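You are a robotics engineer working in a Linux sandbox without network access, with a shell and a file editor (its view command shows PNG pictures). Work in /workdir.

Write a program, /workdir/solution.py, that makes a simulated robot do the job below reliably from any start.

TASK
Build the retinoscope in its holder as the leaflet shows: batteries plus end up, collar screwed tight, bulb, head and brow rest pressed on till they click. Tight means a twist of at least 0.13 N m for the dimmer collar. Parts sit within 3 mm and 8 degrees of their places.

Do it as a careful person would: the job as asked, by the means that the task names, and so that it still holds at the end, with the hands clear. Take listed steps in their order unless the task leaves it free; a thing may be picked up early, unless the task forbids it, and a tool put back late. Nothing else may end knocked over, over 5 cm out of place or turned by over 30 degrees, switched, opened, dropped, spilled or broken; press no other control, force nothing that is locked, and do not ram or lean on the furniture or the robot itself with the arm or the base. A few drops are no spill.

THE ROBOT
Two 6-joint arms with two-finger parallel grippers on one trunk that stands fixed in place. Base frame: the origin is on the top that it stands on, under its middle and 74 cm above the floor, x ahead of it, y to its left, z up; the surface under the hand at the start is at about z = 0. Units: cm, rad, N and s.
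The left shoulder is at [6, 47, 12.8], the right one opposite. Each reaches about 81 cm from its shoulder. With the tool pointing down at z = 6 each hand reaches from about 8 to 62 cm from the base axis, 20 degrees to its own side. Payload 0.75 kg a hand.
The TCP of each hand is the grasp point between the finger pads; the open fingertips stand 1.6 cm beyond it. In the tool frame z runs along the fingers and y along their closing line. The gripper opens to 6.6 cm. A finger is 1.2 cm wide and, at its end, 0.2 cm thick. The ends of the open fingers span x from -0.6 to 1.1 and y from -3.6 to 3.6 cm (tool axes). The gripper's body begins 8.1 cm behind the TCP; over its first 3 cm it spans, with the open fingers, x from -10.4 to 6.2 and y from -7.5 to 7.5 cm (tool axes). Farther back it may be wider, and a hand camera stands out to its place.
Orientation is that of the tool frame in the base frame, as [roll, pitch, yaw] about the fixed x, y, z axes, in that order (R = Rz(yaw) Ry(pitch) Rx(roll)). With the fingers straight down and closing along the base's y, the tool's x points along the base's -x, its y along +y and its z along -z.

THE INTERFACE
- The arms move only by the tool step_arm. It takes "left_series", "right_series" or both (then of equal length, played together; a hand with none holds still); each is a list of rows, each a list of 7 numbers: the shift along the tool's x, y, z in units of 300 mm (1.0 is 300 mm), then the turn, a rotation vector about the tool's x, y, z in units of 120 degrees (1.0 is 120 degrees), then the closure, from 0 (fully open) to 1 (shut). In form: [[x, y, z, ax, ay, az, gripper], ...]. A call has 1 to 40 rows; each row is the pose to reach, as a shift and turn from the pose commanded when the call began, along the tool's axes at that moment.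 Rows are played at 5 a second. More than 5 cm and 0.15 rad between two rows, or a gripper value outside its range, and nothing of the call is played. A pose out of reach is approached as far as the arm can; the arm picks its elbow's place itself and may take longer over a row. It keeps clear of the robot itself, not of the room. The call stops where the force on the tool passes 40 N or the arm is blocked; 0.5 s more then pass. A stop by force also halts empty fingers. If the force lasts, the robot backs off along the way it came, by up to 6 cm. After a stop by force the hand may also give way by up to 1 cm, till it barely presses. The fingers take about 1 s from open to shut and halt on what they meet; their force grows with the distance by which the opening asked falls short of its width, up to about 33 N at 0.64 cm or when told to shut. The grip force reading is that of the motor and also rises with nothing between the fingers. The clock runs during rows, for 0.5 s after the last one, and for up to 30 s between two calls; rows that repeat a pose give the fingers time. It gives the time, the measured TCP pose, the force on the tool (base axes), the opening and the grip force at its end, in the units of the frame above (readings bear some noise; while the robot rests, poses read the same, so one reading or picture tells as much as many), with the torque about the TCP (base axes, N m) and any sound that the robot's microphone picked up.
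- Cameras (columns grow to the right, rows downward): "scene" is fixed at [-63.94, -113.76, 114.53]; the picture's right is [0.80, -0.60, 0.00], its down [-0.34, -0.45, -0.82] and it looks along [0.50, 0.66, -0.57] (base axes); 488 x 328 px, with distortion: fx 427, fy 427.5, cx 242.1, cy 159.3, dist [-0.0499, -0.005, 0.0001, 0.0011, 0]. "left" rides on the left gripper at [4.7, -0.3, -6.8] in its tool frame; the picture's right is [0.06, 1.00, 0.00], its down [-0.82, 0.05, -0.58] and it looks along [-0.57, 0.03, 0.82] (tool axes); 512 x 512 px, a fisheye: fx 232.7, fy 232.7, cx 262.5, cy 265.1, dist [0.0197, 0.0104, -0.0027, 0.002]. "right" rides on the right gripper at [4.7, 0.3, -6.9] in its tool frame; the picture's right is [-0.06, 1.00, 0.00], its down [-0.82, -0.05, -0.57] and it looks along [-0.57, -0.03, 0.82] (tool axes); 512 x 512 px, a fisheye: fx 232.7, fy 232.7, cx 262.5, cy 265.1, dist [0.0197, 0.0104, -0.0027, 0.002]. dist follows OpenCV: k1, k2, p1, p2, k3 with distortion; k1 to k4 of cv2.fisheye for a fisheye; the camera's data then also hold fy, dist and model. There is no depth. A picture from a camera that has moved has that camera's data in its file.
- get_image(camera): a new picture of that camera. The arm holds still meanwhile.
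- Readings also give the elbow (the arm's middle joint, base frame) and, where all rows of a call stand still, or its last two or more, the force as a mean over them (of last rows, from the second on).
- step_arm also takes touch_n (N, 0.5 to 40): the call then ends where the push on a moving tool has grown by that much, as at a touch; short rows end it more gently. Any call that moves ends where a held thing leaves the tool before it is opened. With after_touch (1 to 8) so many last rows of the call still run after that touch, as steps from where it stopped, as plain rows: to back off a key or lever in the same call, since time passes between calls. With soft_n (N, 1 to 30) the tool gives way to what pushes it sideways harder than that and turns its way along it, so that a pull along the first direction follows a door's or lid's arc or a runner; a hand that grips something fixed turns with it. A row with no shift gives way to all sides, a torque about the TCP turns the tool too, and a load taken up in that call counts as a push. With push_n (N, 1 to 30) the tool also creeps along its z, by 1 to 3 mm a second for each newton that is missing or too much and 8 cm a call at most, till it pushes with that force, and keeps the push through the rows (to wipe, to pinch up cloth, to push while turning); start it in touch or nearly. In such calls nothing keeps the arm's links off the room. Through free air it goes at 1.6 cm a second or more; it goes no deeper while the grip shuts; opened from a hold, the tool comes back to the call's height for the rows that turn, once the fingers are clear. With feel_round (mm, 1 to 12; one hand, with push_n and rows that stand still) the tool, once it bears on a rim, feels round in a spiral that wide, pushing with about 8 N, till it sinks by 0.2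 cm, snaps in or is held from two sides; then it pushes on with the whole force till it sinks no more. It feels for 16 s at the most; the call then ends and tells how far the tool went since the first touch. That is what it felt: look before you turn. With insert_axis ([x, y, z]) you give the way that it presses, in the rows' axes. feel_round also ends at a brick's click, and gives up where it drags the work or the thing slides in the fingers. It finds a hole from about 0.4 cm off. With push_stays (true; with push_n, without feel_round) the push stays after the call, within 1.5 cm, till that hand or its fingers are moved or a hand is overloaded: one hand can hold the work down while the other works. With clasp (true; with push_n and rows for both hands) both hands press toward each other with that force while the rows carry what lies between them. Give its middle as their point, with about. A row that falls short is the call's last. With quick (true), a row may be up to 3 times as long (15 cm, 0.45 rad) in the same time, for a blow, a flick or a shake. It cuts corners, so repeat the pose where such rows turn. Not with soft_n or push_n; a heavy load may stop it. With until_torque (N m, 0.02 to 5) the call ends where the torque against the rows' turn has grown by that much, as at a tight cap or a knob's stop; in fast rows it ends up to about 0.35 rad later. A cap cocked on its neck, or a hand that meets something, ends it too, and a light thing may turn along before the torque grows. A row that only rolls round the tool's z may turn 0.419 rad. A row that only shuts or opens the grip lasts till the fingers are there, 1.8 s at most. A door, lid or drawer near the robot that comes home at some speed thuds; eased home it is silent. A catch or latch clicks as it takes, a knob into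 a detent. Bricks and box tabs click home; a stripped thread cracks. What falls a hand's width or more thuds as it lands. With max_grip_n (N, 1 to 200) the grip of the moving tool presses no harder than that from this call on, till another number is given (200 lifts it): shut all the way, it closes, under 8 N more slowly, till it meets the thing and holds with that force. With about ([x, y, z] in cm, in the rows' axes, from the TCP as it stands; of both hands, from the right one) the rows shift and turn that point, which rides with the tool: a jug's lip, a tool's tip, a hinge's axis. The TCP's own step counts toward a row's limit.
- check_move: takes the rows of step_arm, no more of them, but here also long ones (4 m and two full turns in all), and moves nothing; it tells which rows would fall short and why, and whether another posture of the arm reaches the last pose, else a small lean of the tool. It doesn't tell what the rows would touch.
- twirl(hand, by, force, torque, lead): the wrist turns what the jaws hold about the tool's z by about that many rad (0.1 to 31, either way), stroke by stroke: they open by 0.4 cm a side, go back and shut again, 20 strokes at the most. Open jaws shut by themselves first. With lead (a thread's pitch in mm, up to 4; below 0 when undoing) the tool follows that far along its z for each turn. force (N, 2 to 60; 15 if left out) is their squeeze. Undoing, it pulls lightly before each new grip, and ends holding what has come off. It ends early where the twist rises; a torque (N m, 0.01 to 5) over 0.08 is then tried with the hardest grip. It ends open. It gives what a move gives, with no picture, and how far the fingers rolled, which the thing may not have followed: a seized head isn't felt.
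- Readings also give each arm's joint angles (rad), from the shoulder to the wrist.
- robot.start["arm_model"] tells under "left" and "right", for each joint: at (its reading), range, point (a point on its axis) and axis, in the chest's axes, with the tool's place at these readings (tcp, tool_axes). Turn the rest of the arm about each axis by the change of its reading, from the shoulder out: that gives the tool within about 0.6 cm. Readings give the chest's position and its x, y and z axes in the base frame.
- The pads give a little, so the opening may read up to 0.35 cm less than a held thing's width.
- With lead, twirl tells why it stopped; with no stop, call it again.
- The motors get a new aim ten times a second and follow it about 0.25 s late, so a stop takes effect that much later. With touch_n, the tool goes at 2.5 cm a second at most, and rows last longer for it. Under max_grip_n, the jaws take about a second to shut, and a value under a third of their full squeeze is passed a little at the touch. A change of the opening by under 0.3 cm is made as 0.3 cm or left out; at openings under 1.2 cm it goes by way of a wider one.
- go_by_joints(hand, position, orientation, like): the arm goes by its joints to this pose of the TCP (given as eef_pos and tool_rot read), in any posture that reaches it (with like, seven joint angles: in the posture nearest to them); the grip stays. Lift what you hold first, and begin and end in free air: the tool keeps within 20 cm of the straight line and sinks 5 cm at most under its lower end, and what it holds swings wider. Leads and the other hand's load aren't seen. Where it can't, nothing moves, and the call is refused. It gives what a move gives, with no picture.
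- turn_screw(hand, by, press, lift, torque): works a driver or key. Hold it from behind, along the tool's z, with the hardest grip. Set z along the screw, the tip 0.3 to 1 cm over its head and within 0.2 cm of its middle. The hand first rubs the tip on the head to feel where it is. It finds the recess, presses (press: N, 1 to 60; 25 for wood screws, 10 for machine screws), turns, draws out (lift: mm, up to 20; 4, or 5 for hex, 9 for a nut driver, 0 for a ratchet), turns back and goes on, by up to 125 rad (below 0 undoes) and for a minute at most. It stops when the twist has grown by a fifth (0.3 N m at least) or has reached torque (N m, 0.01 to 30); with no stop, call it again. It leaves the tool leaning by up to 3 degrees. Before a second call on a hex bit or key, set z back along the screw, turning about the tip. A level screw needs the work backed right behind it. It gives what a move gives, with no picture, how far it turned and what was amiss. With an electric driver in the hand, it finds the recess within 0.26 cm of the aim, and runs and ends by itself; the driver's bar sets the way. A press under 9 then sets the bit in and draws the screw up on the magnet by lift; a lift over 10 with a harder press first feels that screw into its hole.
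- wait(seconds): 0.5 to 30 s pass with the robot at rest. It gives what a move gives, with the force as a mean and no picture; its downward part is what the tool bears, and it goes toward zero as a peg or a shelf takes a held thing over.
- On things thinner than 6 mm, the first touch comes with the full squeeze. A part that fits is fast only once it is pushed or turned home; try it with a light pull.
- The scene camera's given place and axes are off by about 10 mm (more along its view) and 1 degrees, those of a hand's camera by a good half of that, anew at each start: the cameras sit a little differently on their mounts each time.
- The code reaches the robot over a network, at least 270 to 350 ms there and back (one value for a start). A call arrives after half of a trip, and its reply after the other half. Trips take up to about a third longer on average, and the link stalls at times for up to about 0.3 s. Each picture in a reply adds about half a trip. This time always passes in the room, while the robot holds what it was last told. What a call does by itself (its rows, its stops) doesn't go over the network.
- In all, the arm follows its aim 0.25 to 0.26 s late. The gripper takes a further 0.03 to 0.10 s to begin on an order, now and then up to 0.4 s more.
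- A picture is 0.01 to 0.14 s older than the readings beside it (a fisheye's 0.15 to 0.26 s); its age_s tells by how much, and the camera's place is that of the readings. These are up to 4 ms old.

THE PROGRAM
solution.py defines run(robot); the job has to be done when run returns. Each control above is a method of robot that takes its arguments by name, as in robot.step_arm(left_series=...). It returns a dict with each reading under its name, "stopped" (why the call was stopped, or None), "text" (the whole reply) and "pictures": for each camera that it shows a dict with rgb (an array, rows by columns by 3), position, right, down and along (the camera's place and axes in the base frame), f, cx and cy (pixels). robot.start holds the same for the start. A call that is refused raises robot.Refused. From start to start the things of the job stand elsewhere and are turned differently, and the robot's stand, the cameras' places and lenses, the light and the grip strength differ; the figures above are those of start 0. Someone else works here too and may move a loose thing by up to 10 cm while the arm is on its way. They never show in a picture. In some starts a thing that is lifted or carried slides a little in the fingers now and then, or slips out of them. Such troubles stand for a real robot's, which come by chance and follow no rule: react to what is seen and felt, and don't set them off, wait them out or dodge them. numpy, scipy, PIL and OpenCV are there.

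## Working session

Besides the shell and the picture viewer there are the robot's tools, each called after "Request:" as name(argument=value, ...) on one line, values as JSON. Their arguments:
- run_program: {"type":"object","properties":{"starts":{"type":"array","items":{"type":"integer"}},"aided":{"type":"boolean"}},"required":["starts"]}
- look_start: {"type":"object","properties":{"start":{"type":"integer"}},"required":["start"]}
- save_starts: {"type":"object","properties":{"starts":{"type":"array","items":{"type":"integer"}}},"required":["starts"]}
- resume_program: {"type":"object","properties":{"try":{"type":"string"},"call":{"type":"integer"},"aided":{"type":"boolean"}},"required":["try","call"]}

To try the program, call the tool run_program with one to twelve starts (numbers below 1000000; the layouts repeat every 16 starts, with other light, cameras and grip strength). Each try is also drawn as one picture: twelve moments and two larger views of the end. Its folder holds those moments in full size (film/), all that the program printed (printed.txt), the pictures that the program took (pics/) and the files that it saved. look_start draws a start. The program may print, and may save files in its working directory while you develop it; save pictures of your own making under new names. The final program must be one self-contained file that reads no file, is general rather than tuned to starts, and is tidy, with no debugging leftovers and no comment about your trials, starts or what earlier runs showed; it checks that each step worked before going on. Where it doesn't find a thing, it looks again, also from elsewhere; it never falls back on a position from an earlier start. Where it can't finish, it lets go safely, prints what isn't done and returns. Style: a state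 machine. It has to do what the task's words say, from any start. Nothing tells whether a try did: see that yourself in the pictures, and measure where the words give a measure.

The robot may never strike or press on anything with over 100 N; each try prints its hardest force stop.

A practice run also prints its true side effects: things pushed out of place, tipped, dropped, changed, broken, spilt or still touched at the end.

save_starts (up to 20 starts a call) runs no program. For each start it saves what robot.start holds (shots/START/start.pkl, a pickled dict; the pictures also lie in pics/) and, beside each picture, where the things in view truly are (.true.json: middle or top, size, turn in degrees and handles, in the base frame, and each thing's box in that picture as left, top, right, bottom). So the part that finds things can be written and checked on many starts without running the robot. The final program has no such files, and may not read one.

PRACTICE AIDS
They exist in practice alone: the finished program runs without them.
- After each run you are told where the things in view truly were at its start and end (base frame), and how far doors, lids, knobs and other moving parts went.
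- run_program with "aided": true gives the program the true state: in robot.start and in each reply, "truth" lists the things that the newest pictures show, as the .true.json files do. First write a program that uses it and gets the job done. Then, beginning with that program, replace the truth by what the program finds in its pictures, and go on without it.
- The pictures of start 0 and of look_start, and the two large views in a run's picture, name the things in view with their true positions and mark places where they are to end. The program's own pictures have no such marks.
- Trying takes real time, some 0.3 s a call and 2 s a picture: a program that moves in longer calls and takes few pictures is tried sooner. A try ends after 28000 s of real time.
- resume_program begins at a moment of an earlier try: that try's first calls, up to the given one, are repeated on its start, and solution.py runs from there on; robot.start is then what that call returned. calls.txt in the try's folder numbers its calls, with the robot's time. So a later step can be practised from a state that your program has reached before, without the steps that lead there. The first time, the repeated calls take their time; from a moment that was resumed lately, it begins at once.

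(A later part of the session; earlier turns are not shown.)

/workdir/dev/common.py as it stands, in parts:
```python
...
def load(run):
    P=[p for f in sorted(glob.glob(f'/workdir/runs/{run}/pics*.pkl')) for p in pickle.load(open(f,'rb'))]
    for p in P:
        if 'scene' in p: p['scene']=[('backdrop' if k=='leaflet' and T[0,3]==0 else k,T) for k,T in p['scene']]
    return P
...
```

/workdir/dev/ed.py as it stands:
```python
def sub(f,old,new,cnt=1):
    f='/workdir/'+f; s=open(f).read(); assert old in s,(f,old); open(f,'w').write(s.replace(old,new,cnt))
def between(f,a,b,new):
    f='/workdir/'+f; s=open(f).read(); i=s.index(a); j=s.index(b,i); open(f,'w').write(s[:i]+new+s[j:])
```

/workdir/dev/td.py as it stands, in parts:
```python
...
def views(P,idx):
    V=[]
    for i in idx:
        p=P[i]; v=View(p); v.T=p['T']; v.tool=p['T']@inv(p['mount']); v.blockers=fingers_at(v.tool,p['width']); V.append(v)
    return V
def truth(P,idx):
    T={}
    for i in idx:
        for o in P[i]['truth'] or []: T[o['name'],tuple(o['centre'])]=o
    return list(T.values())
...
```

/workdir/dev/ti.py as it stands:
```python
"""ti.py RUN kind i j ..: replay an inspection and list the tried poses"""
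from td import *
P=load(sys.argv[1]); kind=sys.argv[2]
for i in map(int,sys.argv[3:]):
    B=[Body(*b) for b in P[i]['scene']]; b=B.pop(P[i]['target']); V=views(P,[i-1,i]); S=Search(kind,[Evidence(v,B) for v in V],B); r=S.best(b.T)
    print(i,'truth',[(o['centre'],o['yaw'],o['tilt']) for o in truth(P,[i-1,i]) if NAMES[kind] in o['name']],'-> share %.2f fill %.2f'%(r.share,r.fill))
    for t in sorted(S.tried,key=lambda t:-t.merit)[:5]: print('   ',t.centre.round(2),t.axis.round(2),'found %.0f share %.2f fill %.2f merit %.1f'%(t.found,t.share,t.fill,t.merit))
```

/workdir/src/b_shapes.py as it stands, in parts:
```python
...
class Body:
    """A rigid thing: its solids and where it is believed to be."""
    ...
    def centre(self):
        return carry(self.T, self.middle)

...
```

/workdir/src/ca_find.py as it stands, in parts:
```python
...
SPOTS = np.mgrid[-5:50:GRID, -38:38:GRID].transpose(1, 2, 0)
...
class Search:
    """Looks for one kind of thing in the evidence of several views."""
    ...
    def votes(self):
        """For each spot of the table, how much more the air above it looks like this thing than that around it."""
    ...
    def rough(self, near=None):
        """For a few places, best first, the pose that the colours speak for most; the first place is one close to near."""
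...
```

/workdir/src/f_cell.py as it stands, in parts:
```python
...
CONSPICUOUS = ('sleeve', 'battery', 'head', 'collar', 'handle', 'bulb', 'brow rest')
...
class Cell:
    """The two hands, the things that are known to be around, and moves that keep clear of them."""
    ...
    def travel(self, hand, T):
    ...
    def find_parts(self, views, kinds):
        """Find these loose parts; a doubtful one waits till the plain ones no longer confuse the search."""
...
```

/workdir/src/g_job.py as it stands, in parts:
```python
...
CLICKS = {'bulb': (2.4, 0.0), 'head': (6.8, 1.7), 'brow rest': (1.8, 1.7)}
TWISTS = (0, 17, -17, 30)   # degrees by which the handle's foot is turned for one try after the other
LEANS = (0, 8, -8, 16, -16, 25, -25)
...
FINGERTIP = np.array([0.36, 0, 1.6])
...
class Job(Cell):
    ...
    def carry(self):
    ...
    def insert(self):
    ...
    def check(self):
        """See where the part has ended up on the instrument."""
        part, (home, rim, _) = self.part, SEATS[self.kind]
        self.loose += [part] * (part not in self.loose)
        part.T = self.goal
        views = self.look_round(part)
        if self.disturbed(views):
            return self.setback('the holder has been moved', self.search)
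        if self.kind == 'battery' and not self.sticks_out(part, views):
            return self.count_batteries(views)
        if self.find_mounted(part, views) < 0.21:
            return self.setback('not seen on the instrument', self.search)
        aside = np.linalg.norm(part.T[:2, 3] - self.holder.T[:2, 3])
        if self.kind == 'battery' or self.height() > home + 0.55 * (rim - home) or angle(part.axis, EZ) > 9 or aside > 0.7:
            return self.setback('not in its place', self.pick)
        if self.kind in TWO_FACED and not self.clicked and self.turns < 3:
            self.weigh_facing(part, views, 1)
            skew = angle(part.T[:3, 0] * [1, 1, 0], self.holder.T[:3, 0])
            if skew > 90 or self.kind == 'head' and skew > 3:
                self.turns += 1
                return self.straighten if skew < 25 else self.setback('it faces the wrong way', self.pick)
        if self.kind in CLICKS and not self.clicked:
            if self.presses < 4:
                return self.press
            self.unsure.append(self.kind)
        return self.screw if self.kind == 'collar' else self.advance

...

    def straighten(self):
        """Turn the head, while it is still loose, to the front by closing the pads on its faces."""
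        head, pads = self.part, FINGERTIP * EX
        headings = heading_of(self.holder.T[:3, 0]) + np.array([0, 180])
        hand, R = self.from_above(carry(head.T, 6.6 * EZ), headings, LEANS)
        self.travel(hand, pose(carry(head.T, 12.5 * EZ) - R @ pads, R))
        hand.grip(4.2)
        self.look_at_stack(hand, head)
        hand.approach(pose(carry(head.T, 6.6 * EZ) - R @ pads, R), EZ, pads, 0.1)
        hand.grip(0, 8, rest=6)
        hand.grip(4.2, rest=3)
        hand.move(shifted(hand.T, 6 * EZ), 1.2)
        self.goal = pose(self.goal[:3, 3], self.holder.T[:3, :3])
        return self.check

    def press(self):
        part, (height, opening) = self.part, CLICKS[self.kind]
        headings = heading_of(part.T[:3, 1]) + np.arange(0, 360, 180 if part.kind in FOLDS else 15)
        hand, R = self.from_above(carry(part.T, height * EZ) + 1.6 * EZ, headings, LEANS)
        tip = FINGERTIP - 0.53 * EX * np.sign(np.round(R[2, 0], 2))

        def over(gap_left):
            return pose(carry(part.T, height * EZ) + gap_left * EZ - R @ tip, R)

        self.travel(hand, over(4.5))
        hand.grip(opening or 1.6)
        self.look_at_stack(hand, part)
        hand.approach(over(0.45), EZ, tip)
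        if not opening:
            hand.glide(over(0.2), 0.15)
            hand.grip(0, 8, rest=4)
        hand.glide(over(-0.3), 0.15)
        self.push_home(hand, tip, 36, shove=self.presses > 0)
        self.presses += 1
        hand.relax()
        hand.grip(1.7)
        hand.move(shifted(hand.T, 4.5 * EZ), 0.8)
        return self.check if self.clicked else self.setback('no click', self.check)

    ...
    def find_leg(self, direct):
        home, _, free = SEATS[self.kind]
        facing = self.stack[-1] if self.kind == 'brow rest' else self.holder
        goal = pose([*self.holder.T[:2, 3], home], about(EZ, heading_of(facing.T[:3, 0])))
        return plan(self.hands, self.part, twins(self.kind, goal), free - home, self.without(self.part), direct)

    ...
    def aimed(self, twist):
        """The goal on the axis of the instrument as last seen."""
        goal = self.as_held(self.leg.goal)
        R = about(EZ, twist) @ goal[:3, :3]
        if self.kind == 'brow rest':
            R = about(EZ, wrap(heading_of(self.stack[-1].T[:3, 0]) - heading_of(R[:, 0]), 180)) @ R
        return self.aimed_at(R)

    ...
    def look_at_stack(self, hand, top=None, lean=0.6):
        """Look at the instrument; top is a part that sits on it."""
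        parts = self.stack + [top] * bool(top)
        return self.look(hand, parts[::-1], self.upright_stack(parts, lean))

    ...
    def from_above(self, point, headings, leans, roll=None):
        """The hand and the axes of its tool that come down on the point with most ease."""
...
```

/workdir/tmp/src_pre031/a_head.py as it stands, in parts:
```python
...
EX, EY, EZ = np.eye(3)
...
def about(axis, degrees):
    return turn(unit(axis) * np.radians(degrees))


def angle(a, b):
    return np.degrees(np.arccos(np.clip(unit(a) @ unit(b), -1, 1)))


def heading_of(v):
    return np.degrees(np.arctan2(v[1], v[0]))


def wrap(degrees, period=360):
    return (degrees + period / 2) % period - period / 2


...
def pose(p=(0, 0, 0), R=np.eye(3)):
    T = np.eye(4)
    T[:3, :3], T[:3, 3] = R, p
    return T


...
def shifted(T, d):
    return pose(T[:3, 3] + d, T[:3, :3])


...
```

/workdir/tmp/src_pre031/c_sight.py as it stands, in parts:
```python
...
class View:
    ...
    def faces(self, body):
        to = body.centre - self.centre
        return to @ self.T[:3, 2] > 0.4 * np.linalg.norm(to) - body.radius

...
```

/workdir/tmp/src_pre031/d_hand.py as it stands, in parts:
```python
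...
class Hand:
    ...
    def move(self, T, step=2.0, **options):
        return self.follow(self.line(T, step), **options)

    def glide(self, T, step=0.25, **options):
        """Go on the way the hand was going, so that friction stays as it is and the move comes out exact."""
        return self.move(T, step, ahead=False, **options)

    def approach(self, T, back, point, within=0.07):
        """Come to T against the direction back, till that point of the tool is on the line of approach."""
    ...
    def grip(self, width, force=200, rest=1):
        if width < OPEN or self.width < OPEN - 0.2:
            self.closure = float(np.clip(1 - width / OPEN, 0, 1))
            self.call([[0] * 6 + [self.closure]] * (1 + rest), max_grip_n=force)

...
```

```bash
cd /workdir; python - <<'EOF'
import sys; sys.path.insert(0,'dev')
from ed import *
f='src/g_job.py'
sub(f,"TWISTS = ","# For a part that has a front: the height on it at which pads square it, and the degrees that it may be askew.\nFRONTS = {'head': (6.6, 3), 'brow rest': (1.4, 5)}\nTWISTS = ")
sub(f,"            if skew > 90 or self.kind == 'head' and skew > 3:","            if skew > FRONTS[self.kind][1]:")
between(f,'    def straighten(self)','    def press(self)','''    def straighten(self):
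        """Turn the part, while it is still loose, to the front by closing the pads on its faces."""
        part, pads, height = self.part, FINGERTIP * EX, FRONTS[self.kind][0]
        headings = heading_of(self.holder.T[:3, 0]) + np.array([0, 180])
        hand, R = self.from_above(carry(part.T, height * EZ), headings, LEANS)
        self.travel(hand, pose(carry(part.T, (height + 6) * EZ) - R @ pads, R))
        hand.grip(4.2)
        self.look_at_stack(hand, part)
        hand.approach(pose(carry(part.T, height * EZ) - R @ pads, R), EZ, pads, 0.1)
        hand.grip(0, 8, rest=6)
        hand.grip(4.2, rest=3)
        hand.move(shifted(hand.T, 6 * EZ), 1.2)
        self.goal = pose(self.goal[:3, 3], self.holder.T[:3, :3])
        return self.check

''')
sub(f,'''        hand.approach(over(0.45), EZ, tip)
        if not opening:
            hand.glide(over(0.2), 0.15)
            hand.grip(0, 8, rest=4)
''','''        hand.approach(over(0.4), EZ, tip)
        if not opening:
            hand.grip(0, 8, rest=4)
''')
sub(f,'''            R = about(EZ, wrap(heading_of(self.stack[-1].T[:3, 0]) - heading_of(R[:, 0]), 180)) @ R
''','''            R = about(EZ, wrap(heading_of(self.stack[-1].T[:3, 0] + self.holder.T[:3, 0]) - heading_of(R[:, 0]))) @ R
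''')
sub(f,'''        facing = self.stack[-1] if self.kind == 'brow rest' else self.holder
        goal = pose([*self.holder.T[:2, 3], home], about(EZ, heading_of(facing.T[:3, 0])))
''','''        goal = pose([*self.holder.T[:2, 3], home], about(EZ, heading_of(self.holder.T[:3, 0])))
''')
EOF
cat tmp/sv.txt | tail -n +15; ls tmp/done1
```

```text
start38:79 32s sleeve? battery? battery? head? collar? bulb? brow rest? MISSING ['handle']
start38:89 22s sleeve? battery? battery? head? collar? handle? bulb? MISSING ['brow rest']
start38:98 26s sleeve? battery? battery? head? handle? bulb? collar? MISSING ['brow rest']
start38:108 21s sleeve? battery? battery? head? collar? handle? bulb? brow rest?ls: cannot access 'tmp/done1': No such file or directory
```

```bash
cd /workdir; for i in $(seq 57); do [ -f tmp/done1 ] && break; sleep 10; done; tail -n +19 tmp/sv.txt; cat tmp/tds.txt tmp/tdi.txt 2>/dev/null
```

```text
start38:118 36s sleeve? battery? battery? head? collar? bulb? brow rest? handle?
start38:126 14s sleeve? battery? battery? head? collar? handle? bulb? brow rest?
start39:0 22s
start40:0 28s handle d1.0 t90/90 dy0 (0.23 0.21) |
start41:0 17s collar d0.4 t0/20 dy0 (0.24 0.34) |
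start41:37 14s
start42:0 7s
start42:77 2s
start43:0 7s
start43:46 4s
start44:0 22s
start46:0 7s
start46:72 1s
start46:80 2s
start16 13s  n=8
start17 15s  n=8
start2 9s  n=8
start3 17s  brow rest d61.4 t90/0 dy-91 (0.20 0.18) | n=8
start4 18s  n=8
start5 10s  n=8
start6 13s  n=8
start7 25s  n=8
start8 15s  n=8
start9 17s  n=8
start10 9s  n=8
start11 8s  n=8
start12 9s  n=8
start13 8s  n=8
start14 14s  n=8
start15 10s  n=8
start16 19s 
start17 17s 
start2 15s  bulb d0.1 t5/0 dy0 (0.39 0.32) |
start3 27s  bulb d0.0 t89/90 dy0 (0.23 0.28) |
start4 19s 
start5 14s 
start6 17s  handle d8.5 t156/90 dy25 (0.20 -0.13) | brow rest d21.0 t168/0 dy31 (0.65 0.00) |
start7 16s 
start8 17s  bulb d0.1 t94/90 dy0 (0.43 0.50) |
start9 17s 
start10 17s 
start11 16s 
start12 18s  bulb d0.8 t95/97 dy0 (0.64 0.61) |
start13 14s 
start14 15s 
start15 16s 
```

```bash
cd /workdir; export OMP_NUM_THREADS=1 OPENBLAS_NUM_THREADS=1; cat > tmp/d4.py <<'EOF'
import sys; sys.path.insert(0,'dev')
from td import *
P=load('022_start3'); B=[Body(*b) for b in P[7]['scene']]; c=Cell.__new__(Cell); c.fixtures=B[:2]; c.board,c.holder=B[2:4]; c.stack=[]; print([b.kind for b in B])
o=[o for o in truth(P,range(8)) if 'brow' in o['name']][0]; print(o['centre'])
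b0=Search.best; ims=[]
def best(s,*a):
    r=b0(s,*a)
    if s.kind in('brow rest',):
        v=s.votes(); print('  ',r.kind,r.centre.round(1),'t%d found %.0f share %.2f fill %.2f merit %.1f'%(angle(r.axis,EZ),r.found,r.share,r.fill,r.merit),'max vote %.2f'%v.max(),'there %.2f'%v[np.linalg.norm(SPOTS-o['centre'][:2],axis=-1)<2.5].max(),[tuple(int(x) for x in carry(T,s.body.middle)[:2]) for T in s.rough()])
        im=cv2.applyColorMap(np.uint8(np.clip(v*400+100,0,255)),cv2.COLORMAP_JET)[::-1,::-1]; ims.append(cv2.resize(im,None,fx=4,fy=4))
    return r
Search.best=best
c.find_parts(views(P,range(8)),['battery']+list(CONSPICUOUS)); cv2.imwrite('tmp/m.png',ims[0])
EOF
python tmp/d4.py; python dev/ti.py 023_start12 bulb 17 2>&1 | head; python dev/ti.py 023_start12 bulb 19 2>&1 | head -3
```

```text
['mast', 'backdrop', 'board', 'holder', 'sleeve', 'battery', 'battery', 'head', 'collar', 'handle', 'bulb', 'brow rest']
[6.6, -24.6, 1.8]
   brow rest [27.7 32.6  0.6] t90 found 5 share 0.20 fill 0.18 merit 1.5 max vote 0.59 there 0.29 [(27, 32), (26, 31), (33, 32), (26, 31), (24, 30), (28, 30), (39, 33), (8, 33)]
   brow rest [27.7 32.6  0.6] t90 found 5 share 0.20 fill 0.18 merit 1.5 max vote 0.59 there 0.29 [(27, 32), (26, 31), (33, 32), (26, 31), (24, 30), (28, 30), (39, 33), (8, 33)]
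   brow rest [27.7 32.6  0.6] t90 found 5 share 0.20 fill 0.18 merit 1.5 max vote 0.59 there 0.29 [(27, 32), (26, 31), (33, 32), (26, 31), (24, 30), (28, 30), (39, 33), (8, 33)]
17 truth [([16.2, -19.0, 1.5], -141.0, 97)] -> share 0.50 fill -0.05
    [ 16.61 -19.23   1.48] [-0.77 -0.63 -0.05] found 16 share 0.50 fill -0.05 merit 7.5
    [  9.9  -31.28   2.32] [-0.01  0.02  1.  ] found 0 share 0.13 fill 0.03 merit 0.1
    [ 19.57 -29.62   2.39] [-0.02  0.14  0.99] found 0 share 0.00 fill 0.00 merit 0.0
    [ 19.57 -29.62   2.39] [ 0.02 -0.14 -0.99] found 0 share 0.00 fill 0.00 merit 0.0
    [ 19.43 -29.69   2.31] [-0.04 -0.    1.  ] found 0 share 0.00 fill 0.00 merit 0.0
19 truth [([16.2, -19.0, 1.5], -141.0, 97)] -> share 0.44 fill -0.15
    [ 16.68 -19.2    1.38] [-0.63 -0.78  0.  ] found 6 share 0.31 fill -0.14 merit 0.9
    [ 12.33 -23.01   2.91] [ 0.01 -0.02  1.  ] found 0 share 0.01 fill 0.08 merit 0.2
```

View /workdir/tmp/m.png

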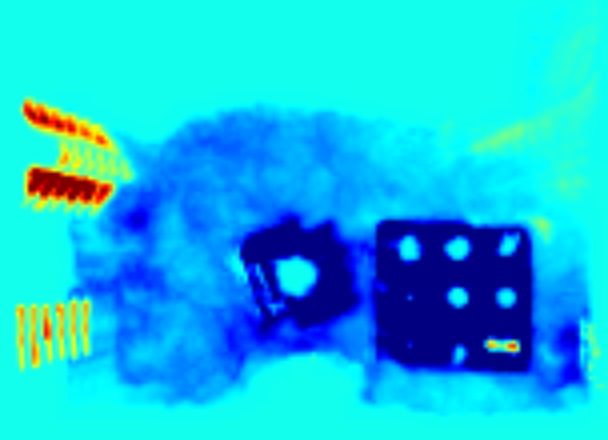

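```bash
cd /workdir; wc -l src/*.py exp/lab4.py; cat dev/ff.sh; cat dev/tpall.sh; cat dev/tr.sh
```

```text
    87 src/a_head.py
   222 src/b_shapes.py
   274 src/c_sight.py
   409 src/ca_find.py
   216 src/d_hand.py
   226 src/e_plan.py
   331 src/f_cell.py
   503 src/g_job.py
   108 exp/lab4.py
  2376 total
#!/bin/bash
export OMP_NUM_THREADS=1 OPENBLAS_NUM_THREADS=1
(timeout 570 python3 -u dev/fake.py $1 > tmp/f1.txt 2>&1 & timeout 570 python3 -u dev/fake.py $2 > tmp/f2.txt 2>&1; wait)
for f in tmp/f1.txt tmp/f2.txt; do grep -E "^==|SETBACK|FAULT|END|done|built" $f | sed -E 's/^== ([a-z_]*) ([a-z]{2}).*/\1.\2/; s/ *FAULT/F/; s/!! SETBACK [a-z ]*:/!!/' | tr '\n' ' ' | cut -c1-2000; echo; grep -A30 Traceback $f | tail -7 | cut -c1-200; done
(timeout 280 python3 dev/tp.py 0 1 2 3 4 5 6 7 > tmp/p1.txt & timeout 280 python3 dev/tp.py 8 9 10 11 12 13 14 15 > tmp/p2.txt; wait); cat tmp/p1.txt tmp/p2.txt | awk '/^--/{n=$2;next}{print n,$0}' | tr -s ' ' > tmp/p.txt
#!/bin/bash
# tr.sh RUN: state traces
for d in runs/$1_start*; do echo -n "${d#runs/}: "; grep -E "^==|SETBACK|CRASH|REFUSED|END|done|built|heard|wiggle" $d/printed.txt | sed -E 's/^== ([a-z_]{3})[a-z_]* ([a-z]{2}).*/\1.\2/; s/!! SETBACK [a-z ]*:(.*)/[!\1]/; s/.*heard: *([a-z]*).*/<\1>/; s/ *wiggle.*/~/' | tr '\n' ' ' | sed -E 's/loc\.(..) pic\... car\... ins\... /\U\1 /g; s/loc\.(..) pic\... car\... set\... /\U\1\E-stage /g; s/che\.../chk/g; s/~ ~/~~/g; s/~ ~/~~/g' | cut -c1-${2:-900}; echo; done
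```

```bash
cd /workdir; cat src/g_job.py
```

```text
# ---------------------------------------------------------------- the job

ORDER = ('handle', 'battery', 'battery', 'collar', 'bulb', 'sleeve', 'head', 'brow rest')
# The height of a part's foot above the table: where it is let go, where it meets the rim, and where it is free.
SEATS = {'handle': (1.2, 3.4, 3.4), 'battery': (9.8, 12.0, 12.0), 'collar': (11.4, 12.0, 12.0), 'bulb': (13.1, 14.1, 14.1),
         'sleeve': (12.5, 14.1, 16.3), 'head': (14.2, 15.5, 16.3), 'brow rest': (20.45, 21.1, 21.1)}
# For a part that clicks: the height on it and the opening at which fingertips press it.
CLICKS = {'bulb': (2.4, 0.0), 'head': (6.8, 1.7), 'brow rest': (1.8, 1.7)}
# For a part that has a front: the height on it at which pads square it, and the degrees that it may be askew.
FRONTS = {'head': (6.6, 3), 'brow rest': (1.4, 5)}
TWISTS = (0, 17, -17, 30)   # degrees by which the handle's foot is turned for one try after the other
LEANS = (0, 8, -8, 16, -16, 25, -25)
COLLAR_TIGHT, BATTERY_TOP = 11.1, 11.7
TIGHT = 0.25            # N m as read, which leaves well over 0.13 N m beyond the wrist's friction
FINGERTIP = np.array([0.36, 0, 1.6])
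PATIENCE = 14           # setbacks with one part before the job is given up


class Job(Cell):
    """The state machine: each state does its work, checks it, and returns the next state."""

    def __init__(self, robot):
        super().__init__(robot)
        self.todo, self.unsure = list(ORDER), []
        self.part = self.leg = self.goal = None
        self.begin()

    @property
    def kind(self):
        return self.todo[0]

    @property
    def hand(self):
        return self.leg.hand

    @property
    def carrying(self):
        return any(hand.load for hand in self.hands)

    @property
    def clicked(self):
        return sum(hand.clicks for hand in self.hands) > 0

    def work(self):
        state = self.search
        while state and self.setbacks < PATIENCE:
            try:
                state = state()
            except (Trouble, self.robot.Refused) as trouble:
                state = self.setback(trouble, self.recover)

    def setback(self, why, state):
        print(f'{self.kind}: {why}')
        self.setbacks += 1
        return state

    # States that find and fetch a part.

    def search(self):
        views = self.survey(stray=min(self.surveys, 1.5))
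        self.surveys += 1
        if self.carrying:
            self.leg = self.choose_leg()
            return self.carry
        self.find_parts(views, self.todo)
        if any(b.kind == self.kind for b in self.loose):
            self.mounted = False
            return self.locate
        return self.setback('not seen on the table', self.check if self.mounted else self.search)

    def locate(self):
        candidates = [b for b in self.loose if b.kind == self.kind]
        if not candidates:
            return self.search
        self.part = candidates[self.setbacks // 3 % len(candidates)] if self.part not in candidates or self.setbacks > 2 else self.part
        before = self.part.centre
        views = self.inspect(self.part)
        if views is None:
            return self.setback('not where it was', self.search)
        if self.disturbed(views, self.loose):
            return self.setback('something else has been moved', self.search)
        if np.linalg.norm(self.part.centre - before) > 4:
            return self.setback('seen at another place', self.locate)
        if self.kind == 'head' and self.part.lead < 0.15 and not self.setbacks:
            return self.setback('its lens does not show', self.locate)
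        return self.pick

    def pick(self):
        part = self.part
        self.leg = self.choose_leg()
        hand, leg = self.hand, self.leg
        self.travel(hand, part.T @ leg.grasp @ pose([0, 0, -HOVER]))
        hand.grip(leg.width + leg.play)
        before = part.T
        view = self.look(hand)
        if self.refit(part, view) < 0.12 or gap(before, part.T)[0] > 1:
            part.T = before
            return self.setback('not where it was', self.check if self.mounted else self.locate)
        if self.disturbed([view], self.loose):
            return self.setback('something else has been moved', self.search)
        T = part.T @ leg.grasp
        hand.approach(T @ pose([0, 0, -0.8]), -T[:3, 2], [0, 0, 1.0], min(0.12, leg.play / 8))
        hand.glide(T)
        if gap(hand.T, T)[0] > 0.3 and hand.force[2] < 12:
            hand.glide(T)
        if gap(hand.T, T)[0] > 0.6 or hand.force[2] > 20:
            raise Trouble('the fingers did not get round it')
        hand.grip(0, rest=5)
        hand.load, hand.hold = part, self.pinched(inv(hand.T) @ part.T)
        self.hold_on()
        self.mounted = False
        lift = SEATS[self.kind][2] + 1.5 - part.T[2, 3] if part.T[2, 3] > 9 else 0
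        hand.move(shifted(hand.T, 2.2 * EZ), 0.6, rest=0)
        hand.move(shifted(hand.T, max(2.0, lift - 2.2) * EZ), 1.2)
        return self.carry

    def carry(self):
        hand, part = self.hand, self.part
        for arrived in (False, True, True):
            self.hold_on()
            view = self.look_at_stack(hand) if arrived else self.look(hand)
            if share_of(part, [view]) < 0.06:
                raise Trouble('not seen between the fingers')
            if self.disturbed([view]):
                return self.setback('the holder has been moved', self.search)
            distance, twist = min(gap(inv(self.leg.grasp), T) for T in twins(part.kind, hand.hold, 72, self.leg.final))
            if distance > 0.35 or twist > 7:
                self.leg = self.choose_leg()
            elif arrived:
                break
            height = SEATS[self.kind][2] - SEATS[self.kind][0] + 2.0 if self.leg.final else 3.0
            self.travel(hand, shifted(self.leg.goal, height * EZ) @ self.leg.grasp)
        return self.insert if self.leg.final else self.set_down

    def set_down(self):
        hand, part = self.hand, self.part
        goal = self.as_held(self.leg.goal)
        hand.approach(shifted(goal, 0.5 * EZ) @ inv(hand.hold), EZ, hand.hold[:3, 3], 0.3)
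        hand.glide(shifted(goal, -0.15 * EZ) @ inv(hand.hold), 0.15)
        self.release()
        part.T = goal
        return self.locate

    # States that put it in its place.

    def insert(self):
        hand, part = self.hand, self.part
        home, rim, free = SEATS[self.kind]
        deep = rim - min(0.8, 0.45 * (rim - home))
        self.goal = self.aimed(TWISTS[self.tries % len(TWISTS)] if self.kind == 'handle' else 0)

        def at_height(z, aside=0 * EZ):
            return shifted(self.goal, (z - home) * EZ + aside) @ inv(hand.hold)

        hand.approach(at_height(free + 0.5), EZ, hand.hold[:3, 3], 0.1)
        self.hold_on()
        self.mounted = True
        if free > rim:
            hand.glide(at_height(rim + 0.4), 0.3)
        hand.glide(at_height(rim - 0.7), 0.15)
        for k, radius in enumerate((0, 0, 0.1, 0.1, 0.15, 0.2) + (0.15, 0.25) * (self.kind != 'handle')):
            if self.height() < deep - 0.1 or not self.holds(hand):
                break
            aside = radius * about(EZ, 137 * (k + self.tries)) @ EX
            hand.wiggle(at_height(rim, aside), hand.hold[:3, 3], 4 if self.kind == 'brow rest' else 9)
        self.lower(home, deep)
        if self.kind == 'handle':
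            entered = self.height() < home + 0.8 and angle(part.axis, EZ) < 9
        else:
            entered = self.clicked or self.height() < deep
        if not entered:
            return self.withdraw
        self.goal = shifted(part.T, (home - self.height()) * EZ)
        if self.kind == 'bulb':
            self.push_home(hand, hand.hold[:3, 3], 24)
        self.release()
        return self.check

    def withdraw(self):
        hand = self.hand
        hand.relax()
        hand.move(shifted(hand.T, (SEATS[self.kind][2] + 2 - self.height()) * EZ), 0.7)
        self.hold_on()
        self.mounted, self.tries = False, self.tries + 1
        return self.carry if self.tries % len(TWISTS) else self.setback('it does not go in', self.recover)

    def check(self):
        """See where the part has ended up on the instrument."""
        part, (home, rim, _) = self.part, SEATS[self.kind]
        self.loose += [part] * (part not in self.loose)
        part.T = self.goal
        views = self.look_round(part)
        if self.disturbed(views):
            return self.setback('the holder has been moved', self.search)
        if self.kind == 'battery' and not self.sticks_out(part, views):
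            return self.count_batteries(views)
        if self.find_mounted(part, views) < 0.21:
            return self.setback('not seen on the instrument', self.search)
        aside = np.linalg.norm(part.T[:2, 3] - self.holder.T[:2, 3])
        if self.kind == 'battery' or self.height() > home + 0.55 * (rim - home) or angle(part.axis, EZ) > 9 or aside > 0.7:
            return self.setback('not in its place', self.pick)
        if self.kind in TWO_FACED and not self.clicked and self.turns < 3:
            self.weigh_facing(part, views, 1)
            skew = angle(part.T[:3, 0] * [1, 1, 0], self.holder.T[:3, 0])
            if skew > FRONTS[self.kind][1]:
                self.turns += 1
                return self.straighten if skew < 25 else self.setback('it faces the wrong way', self.pick)
        if self.kind in CLICKS and not self.clicked:
            if self.presses < 4:
                return self.press
            self.unsure.append(self.kind)
        return self.screw if self.kind == 'collar' else self.advance

    def count_batteries(self, views):
        self.loose.remove(self.part)
        if self.battery_shows(views):
            self.todo = [kind for kind in self.todo if kind != 'battery']
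        elif self.todo[1] == 'battery':
            self.todo.pop(0)
        else:
            return self.setback('the handle is not full', self.search)
        return self.begin()

    def screw(self):
        collar = self.part
        hand, R = self.from_above(collar.T[:3, 3] + 1.2 * EZ, range(0, 360, 10), leans=(0,), roll=-1.7)
        self.travel(hand, pose(collar.T[:3, 3] + 7 * EZ, R))
        hand.grip(5.2)
        self.look_at_stack(hand, collar)
        T, tight = pose(collar.T[:3, 3] + 1.1 * EZ, R), False
        for stroke in range(12):
            if stroke == 0 or gap(hand.T, T)[0] > 0.25:
                hand.approach(T, EZ, np.zeros(3), 0.1)
            hand.grip(0, 8, rest=5)
            if abs(hand.width - 3.65) > 0.4:
                raise Trouble('the fingers missed the collar')
            tight = hand.roll(3.4, 0.15, until_torque=0.07)['stopped'] and self.wring(hand)
            hand.grip(5.2, rest=3)
            if tight:
                break
            hand.roll(hand.joints(T)[5] - hand.q[5], 0.4)
        hand.move(shifted(hand.T, 6 * EZ))
        if not tight:
            return self.setback('it does not get tight', self.pick)
        return self.advance

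    def straighten(self):
        """Turn the part, while it is still loose, to the front by closing the pads on its faces."""
        part, pads, height = self.part, FINGERTIP * EX, FRONTS[self.kind][0]
        headings = heading_of(self.holder.T[:3, 0]) + np.array([0, 180])
        hand, R = self.from_above(carry(part.T, height * EZ), headings, LEANS)
        self.travel(hand, pose(carry(part.T, (height + 6) * EZ) - R @ pads, R))
        hand.grip(4.2)
        self.look_at_stack(hand, part)
        hand.approach(pose(carry(part.T, height * EZ) - R @ pads, R), EZ, pads, 0.1)
        hand.grip(0, 8, rest=6)
        hand.grip(4.2, rest=3)
        hand.move(shifted(hand.T, 6 * EZ), 1.2)
        self.goal = pose(self.goal[:3, 3], self.holder.T[:3, :3])
        return self.check

    def press(self):
        part, (height, opening) = self.part, CLICKS[self.kind]
        headings = heading_of(part.T[:3, 1]) + np.arange(0, 360, 180 if part.kind in FOLDS else 15)
        hand, R = self.from_above(carry(part.T, height * EZ) + 1.6 * EZ, headings, LEANS)
        tip = FINGERTIP - 0.53 * EX * np.sign(np.round(R[2, 0], 2))

        def over(gap_left):
            return pose(carry(part.T, height * EZ) + gap_left * EZ - R @ tip, R)

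        self.travel(hand, over(4.5))
        hand.grip(opening or 1.6)
        self.look_at_stack(hand, part)
        hand.approach(over(0.4), EZ, tip)
        if not opening:
            hand.grip(0, 8, rest=4)
        hand.glide(over(-0.3), 0.15)
        self.push_home(hand, tip, 36, shove=self.presses > 0)
        self.presses += 1
        hand.relax()
        hand.grip(1.7)
        hand.move(shifted(hand.T, 4.5 * EZ), 0.8)
        return self.check if self.clicked else self.setback('no click', self.check)

    def advance(self):
        home = COLLAR_TIGHT if self.kind == 'collar' else SEATS[self.kind][0]
        self.part.T = shifted(self.part.T, (home - self.height()) * EZ)
        self.loose.remove(self.part)
        self.stack.append(self.part)
        self.todo.pop(0)
        return self.begin()

    def begin(self):
        self.setbacks = self.surveys = self.tries = self.turns = self.presses = 0
        self.mounted = False    # whether the part was last known to be on the instrument
        for hand in self.hands:
            hand.clicks, hand.shunned = 0, []
        return self.locate if self.todo else None

    def recover(self):
        """Get the hands free: lay down what is still held, let go and draw back."""
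        for hand in self.hands:
            hand.shunned.append(hand.T)
            hand.relax()
            if hand.load and self.holds(hand):
                hand.move(shifted(hand.T, 3 * EZ), 0.8)
                leg = self.find_leg(direct=False)
                if leg and self.holds(hand):
                    self.leg, self.mounted = leg, False
                    self.travel(hand, shifted(leg.goal, 3 * EZ) @ leg.grasp)
                    return self.set_down
            if hand.T[2, 3] < 12 or hand.load or hand.closure > 0:
                hand.load = None
                hand.grip(min(hand.width + 1.2, OPEN), rest=3)
                hand.move(shifted(hand.T, 5 * EZ), 0.8)
        return self.check if self.mounted else self.search

    def leave(self):
        """Let go, take the hands away, and tell what is not done."""
        for hand in self.hands:
            try:
                if hand.load:
                    self.release()
                self.travel(hand, PARKS[hand.name])
                hand.grip(OPEN)
            except (Trouble, self.robot.Refused) as trouble:
                print(trouble)
        undone = self.todo + [f'the click of the {kind}' for kind in self.unsure]
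        print('Not done: ' + ', '.join(undone) if undone else 'The retinoscope is built.')

    # What the states share.

    def disturbed(self, views, parts=()):
        """Whether the holder or one of these parts has left its place; surveys that keep finding them there are believed."""
        parts = [b for b in parts if b is not self.part and self.surveys < 2]
        return self.missing(views, parts + [self.holder] * (self.surveys < 4))

    def find_leg(self, direct):
        home, _, free = SEATS[self.kind]
        goal = pose([*self.holder.T[:2, 3], home], about(EZ, heading_of(self.holder.T[:3, 0])))
        return plan(self.hands, self.part, twins(self.kind, goal), free - home, self.without(self.part), direct)

    def choose_leg(self):
        """The next leg; the handle goes to its seat only from standing, when its six sides show well."""
        leg = self.find_leg(self.kind != 'handle' or (self.leg.final if self.carrying else self.part.axis[2] > 0.98))
        if leg is None:
            raise Trouble('no way to take it')
        if self.kind == 'sleeve' and leg.goal[2, 2] < -0.9:
            self.part.T, leg.goal, leg.grasp = self.part.T @ UPENDED, leg.goal @ UPENDED, UPENDED @ leg.grasp
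            leg.hand.hold = inv(leg.hand.T) @ self.part.T
        return leg

    def pinched(self, hold):
        """The part's pose in the tool, once the pads have centred it and turned it square to them."""
        part = self.part
        if part.kind in TWO_FACED or abs(hold[1, 2]) > 0.7:
            normal = max([*hold[:3, :3].T, *-hold[:3, :3].T], key=lambda n: n[1])
            R = swing(normal, EY)
        else:
            R = swing(hold[:3, 2], hold[:3, 2] * [1, 0, 1])
        hold = turned(hold, R, FINGERTIP / 2)
        return shifted(hold, -EY * carry(hold, part.middle)[1])

    def holds(self, hand):
        return -0.5 < hand.width - self.leg.width < 0.35

    def hold_on(self):
        if not self.holds(self.hand):
            raise Trouble('not held as it should be')

    def as_held(self, goal):
        """The goal, turned about its axis so that the hand comes to it as planned."""
        if self.kind in TWO_FACED:
            return goal
        tool = (goal @ self.leg.grasp)[:3, :3]
        return min(twins(self.kind, goal, 360, self.leg.final), key=lambda T: abs(T[:3, :3] @ self.hand.hold[:3, :3].T - tool).sum())

    def aimed(self, twist):
        """The goal on the axis of the instrument as last seen."""
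        goal = self.as_held(self.leg.goal)
        R = about(EZ, twist) @ goal[:3, :3]
        if self.kind == 'brow rest':
            R = about(EZ, wrap(heading_of(self.stack[-1].T[:3, 0] + self.holder.T[:3, 0]) - heading_of(R[:, 0]))) @ R
        return self.aimed_at(R)

    def aimed_at(self, R):
        if not self.stack:
            return pose([*self.holder.T[:2, 3], SEATS['handle'][0]], R)
        return pose(carry(self.stack[0].T, (SEATS[self.kind][0] - SEATS['handle'][0]) * EZ), R)

    def height(self):
        """How high the part's foot is, measured from the handle's foot once that is in its seat."""
        return self.part.T[2, 3] - (self.stack[0].T[2, 3] - SEATS['handle'][0] if self.stack else 0)

    def lower(self, home, deep):
        """Once the held part has entered, lower it to its seat with the head's lens to the front; end with a look at it."""
        hand, part = self.hand, self.part
        for turn_number in range(3):
            sink = self.height() - home + 0.2 if home + 0.3 + 0.3 * turn_number < self.height() < deep else 0
            skew = wrap(heading_of(self.goal[:3, 0]) - heading_of(part.T[:3, 0])) * (self.kind == 'head' and self.height() < deep)
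            if sink or abs(skew) > 1.5:
                hand.glide(turned(shifted(hand.T, -sink * EZ), about(EZ, skew), part.T[:3, 3]), 0.25)
            elif turn_number:
                break
            self.hold_on()
            self.look_at_stack(hand, lean=1.5)

    def upright_stack(self, parts, lean):
        """Stand the parts on the holder's axis; tells the belief that they may lean a little as one."""
        rise = self.part.T[2, 3] - self.height()
        for part in parts:
            part.T = pose([*self.holder.T[:2, 3], part.T[2, 3] - rise], swing(part.axis, EZ) @ part.T[:3, :3])
        return [loose(parts, (0.02, 0.02, 0.12), (lean, lean, 1), parts[0].T[:3, 3])] if parts else []

    def look_at_stack(self, hand, top=None, lean=0.6):
        """Look at the instrument; top is a part that sits on it."""
        parts = self.stack + [top] * bool(top)
        return self.look(hand, parts[::-1], self.upright_stack(parts, lean))

    def find_mounted(self, part, views):
        """Fit the part to the views, at or above its goal; tells the share of its edges that show."""
        scene, tries, (home, _, free) = self.scene, [], SEATS[part.kind]
        beliefs = self.upright_stack(self.stack, 0.6)
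        if beliefs:
            fit(views, self.stack, scene, beliefs)
        goal = self.aimed_at(swing(self.goal[:3, 2], EZ) @ self.goal[:3, :3])
        for rise in np.arange(-1.8 * (part.kind == 'battery'), free - home + 1, 0.3):
            part.T = shifted(goal, rise * EZ)
            tries.append((sum(promise(view, part, scene, 4) for view in views), part.T))
        part.T = max(tries, key=lambda t: t[0])[1]
        return support(fit(views, [part], scene, [loose([part], 0.25, 4)], (8, 4, 2)))[1]

    def sticks_out(self, battery, views):
        """Whether a battery's colours show above the handle."""
        others = self.without(battery)
        poses = np.array([pose([*self.holder.T[:2, 3], z]) for z in np.arange(8.2, 12.1, 0.4)])
        gains, pixels = Search('battery', [Evidence(view, others) for view in views], others).scores(poses)
        self.fills = gains / (pixels + 50)
        return self.fills.max() > 0.35

    def battery_shows(self, views):
        """Whether a battery's bright top fills the handle's mouth."""
        points = layer(np.vstack([circle(r) for r in (0.4, 0.6, 0.8)]) + self.holder.T[:2, 3], BATTERY_TOP)
        self.light = [np.percentile(view.sample(view.rgb, view.project(points)[None]).mean(-1), 30) for view in views]
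        return min(self.light) > 60

    def from_above(self, point, headings, leans, roll=None):
        """The hand and the axes of its tool that come down on the point with most ease."""
        options = []
        for hand, heading, lean in itertools.product(self.hands, headings, leans):
            T = pose(point, tool_axes(heading, lean))
            cost = hand.strain(T) + hand.strain(shifted(T, 5 * EZ)) + abs(lean) / 6
            options.append((cost + (0 if roll is None else 3 * abs(hand.solve(T)[5] - roll)), hand, T))
        for cost, hand, T in sorted(options, key=lambda option: option[0]):
            if np.isfinite(cost) and self.free(hand, shifted(T, 6 * EZ), 1.5):
                return hand, T[:3, :3]
        raise Trouble('no hand reaches it from above')

    def wring(self, hand):
        """Turn on with the hardest grip, in small steps; tells whether the twist got to be tight."""
        hand.grip(0, rest=5)
        twists = [0]
        for _ in range(30):
            hand.roll(0.02, 0.02)
            twists.append(hand.torque[2])
            if np.mean(twists[-2:]) > TIGHT:
                return True
        return False

    def push_home(self, hand, point, most, shove=False):
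        """Push that point of the tool down the holder's axis, ever harder, till it clicks or slides; then ease off."""
        R, height = hand.T[:3, :3], carry(hand.T, point)[2]
        for _ in range(16):
            now = carry(hand.T, point)
            if self.clicked or now[2] < height - 0.8:
                break
            T = turned(hand.T, turn(0.6 * turn_vector(R @ hand.T[:3, :3].T)), now)
            T = shifted(T, 0.6 * (self.holder.T[:3, 3] - now) * [1, 1, 0])
            if hand.force[2] > most:
                if shove:
                    hand.bear(T, point, 18, rows=2)
                break
            if hand.bear(T, point, 4)['stopped']:
                break
        hand.relax(0.5)

    def release(self):
        """Open, and rise till the fingertips are above the part."""
        hand, part = self.hand, self.part
        hand.relax(0.5 if self.clicked else 1)
        hand.load = None
        hand.grip(hand.width + self.leg.play + 0.2, rest=3)
        rise = carry(part.T, part.corners)[:, 2].max() - carry(hand.T, FINGERTIP)[2] + 2.0
        hand.move(shifted(hand.T, 1.5 * EZ), 0.7, rest=0)
        hand.move(shifted(hand.T, max(rise - 1.5, 2.5) * EZ), 1.5)


def run(robot):
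    job = Job(robot)
    job.work()
    job.leave()
```

```bash
cd /workdir; export OMP_NUM_THREADS=1 OPENBLAS_NUM_THREADS=1; cat src/*.py exp/lab4.py > tmp/build.py; time bash dev/ff.sh "3 carry:holder skew:head" "8 move:holder drop:collar slide:sleeve jam:battery block:handle"
```

```text
search.ha locate.ha pick.ha F carry:holder carry.ha !! the holder has been moved search.ha carry.ha insert.ha check.ha locate.ba pick.ba carry.ba insert.ba check.ba locate.ba pick.ba carry.ba insert.ba check.ba locate.co pick.co carry.co insert.co check.co screw.co locate.bu pick.bu carry.bu set_down.bu locate.bu pick.bu carry.bu insert.bu check.bu locate.sl pick.sl carry.sl insert.sl check.sl locate.he pick.he carry.he insert.he F skew:head check.he straighten.he check.he press.he check.he locate.br pick.br carry.br insert.br check.br press.br check.br The retinoscope is built. END [] 

search.ha locate.ha F move:holder !! something else has been moved search.ha locate.ha pick.ha carry.ha !! not seen between the fingers recover.ha set_down.ha locate.ha pick.ha carry.ha insert.ha F block:handle withdraw.ha carry.ha insert.ha withdraw.ha carry.ha insert.ha withdraw.ha carry.ha insert.ha withdraw.ha !! it does not go in recover.ha set_down.ha locate.ha pick.ha carry.ha insert.ha withdraw.ha carry.ha insert.ha check.ha locate.ba pick.ba carry.ba set_down.ba locate.ba pick.ba carry.ba insert.ba F jam:battery check.ba !! not in its place pick.ba carry.ba insert.ba check.ba locate.ba pick.ba carry.ba insert.ba check.ba locate.co pick.co carry.co F drop:collar !! not held as it should be recover.co search.co locate.co pick.co carry.co insert.co check.co screw.co locate.bu pick.bu carry.bu insert.bu check.bu locate.sl pick.sl carry.sl F slide:sleeve insert.sl check.sl locate.he pick.he carry.he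 insert.he check.he press.he check.he locate.br pick.br carry.br set_down.br locate.br pick.br carry.br insert.br check.br press.br check.br The retinoscope is built. END [] 

real	2m14.347s
user	3m24.425s
sys	0m2.439s
```

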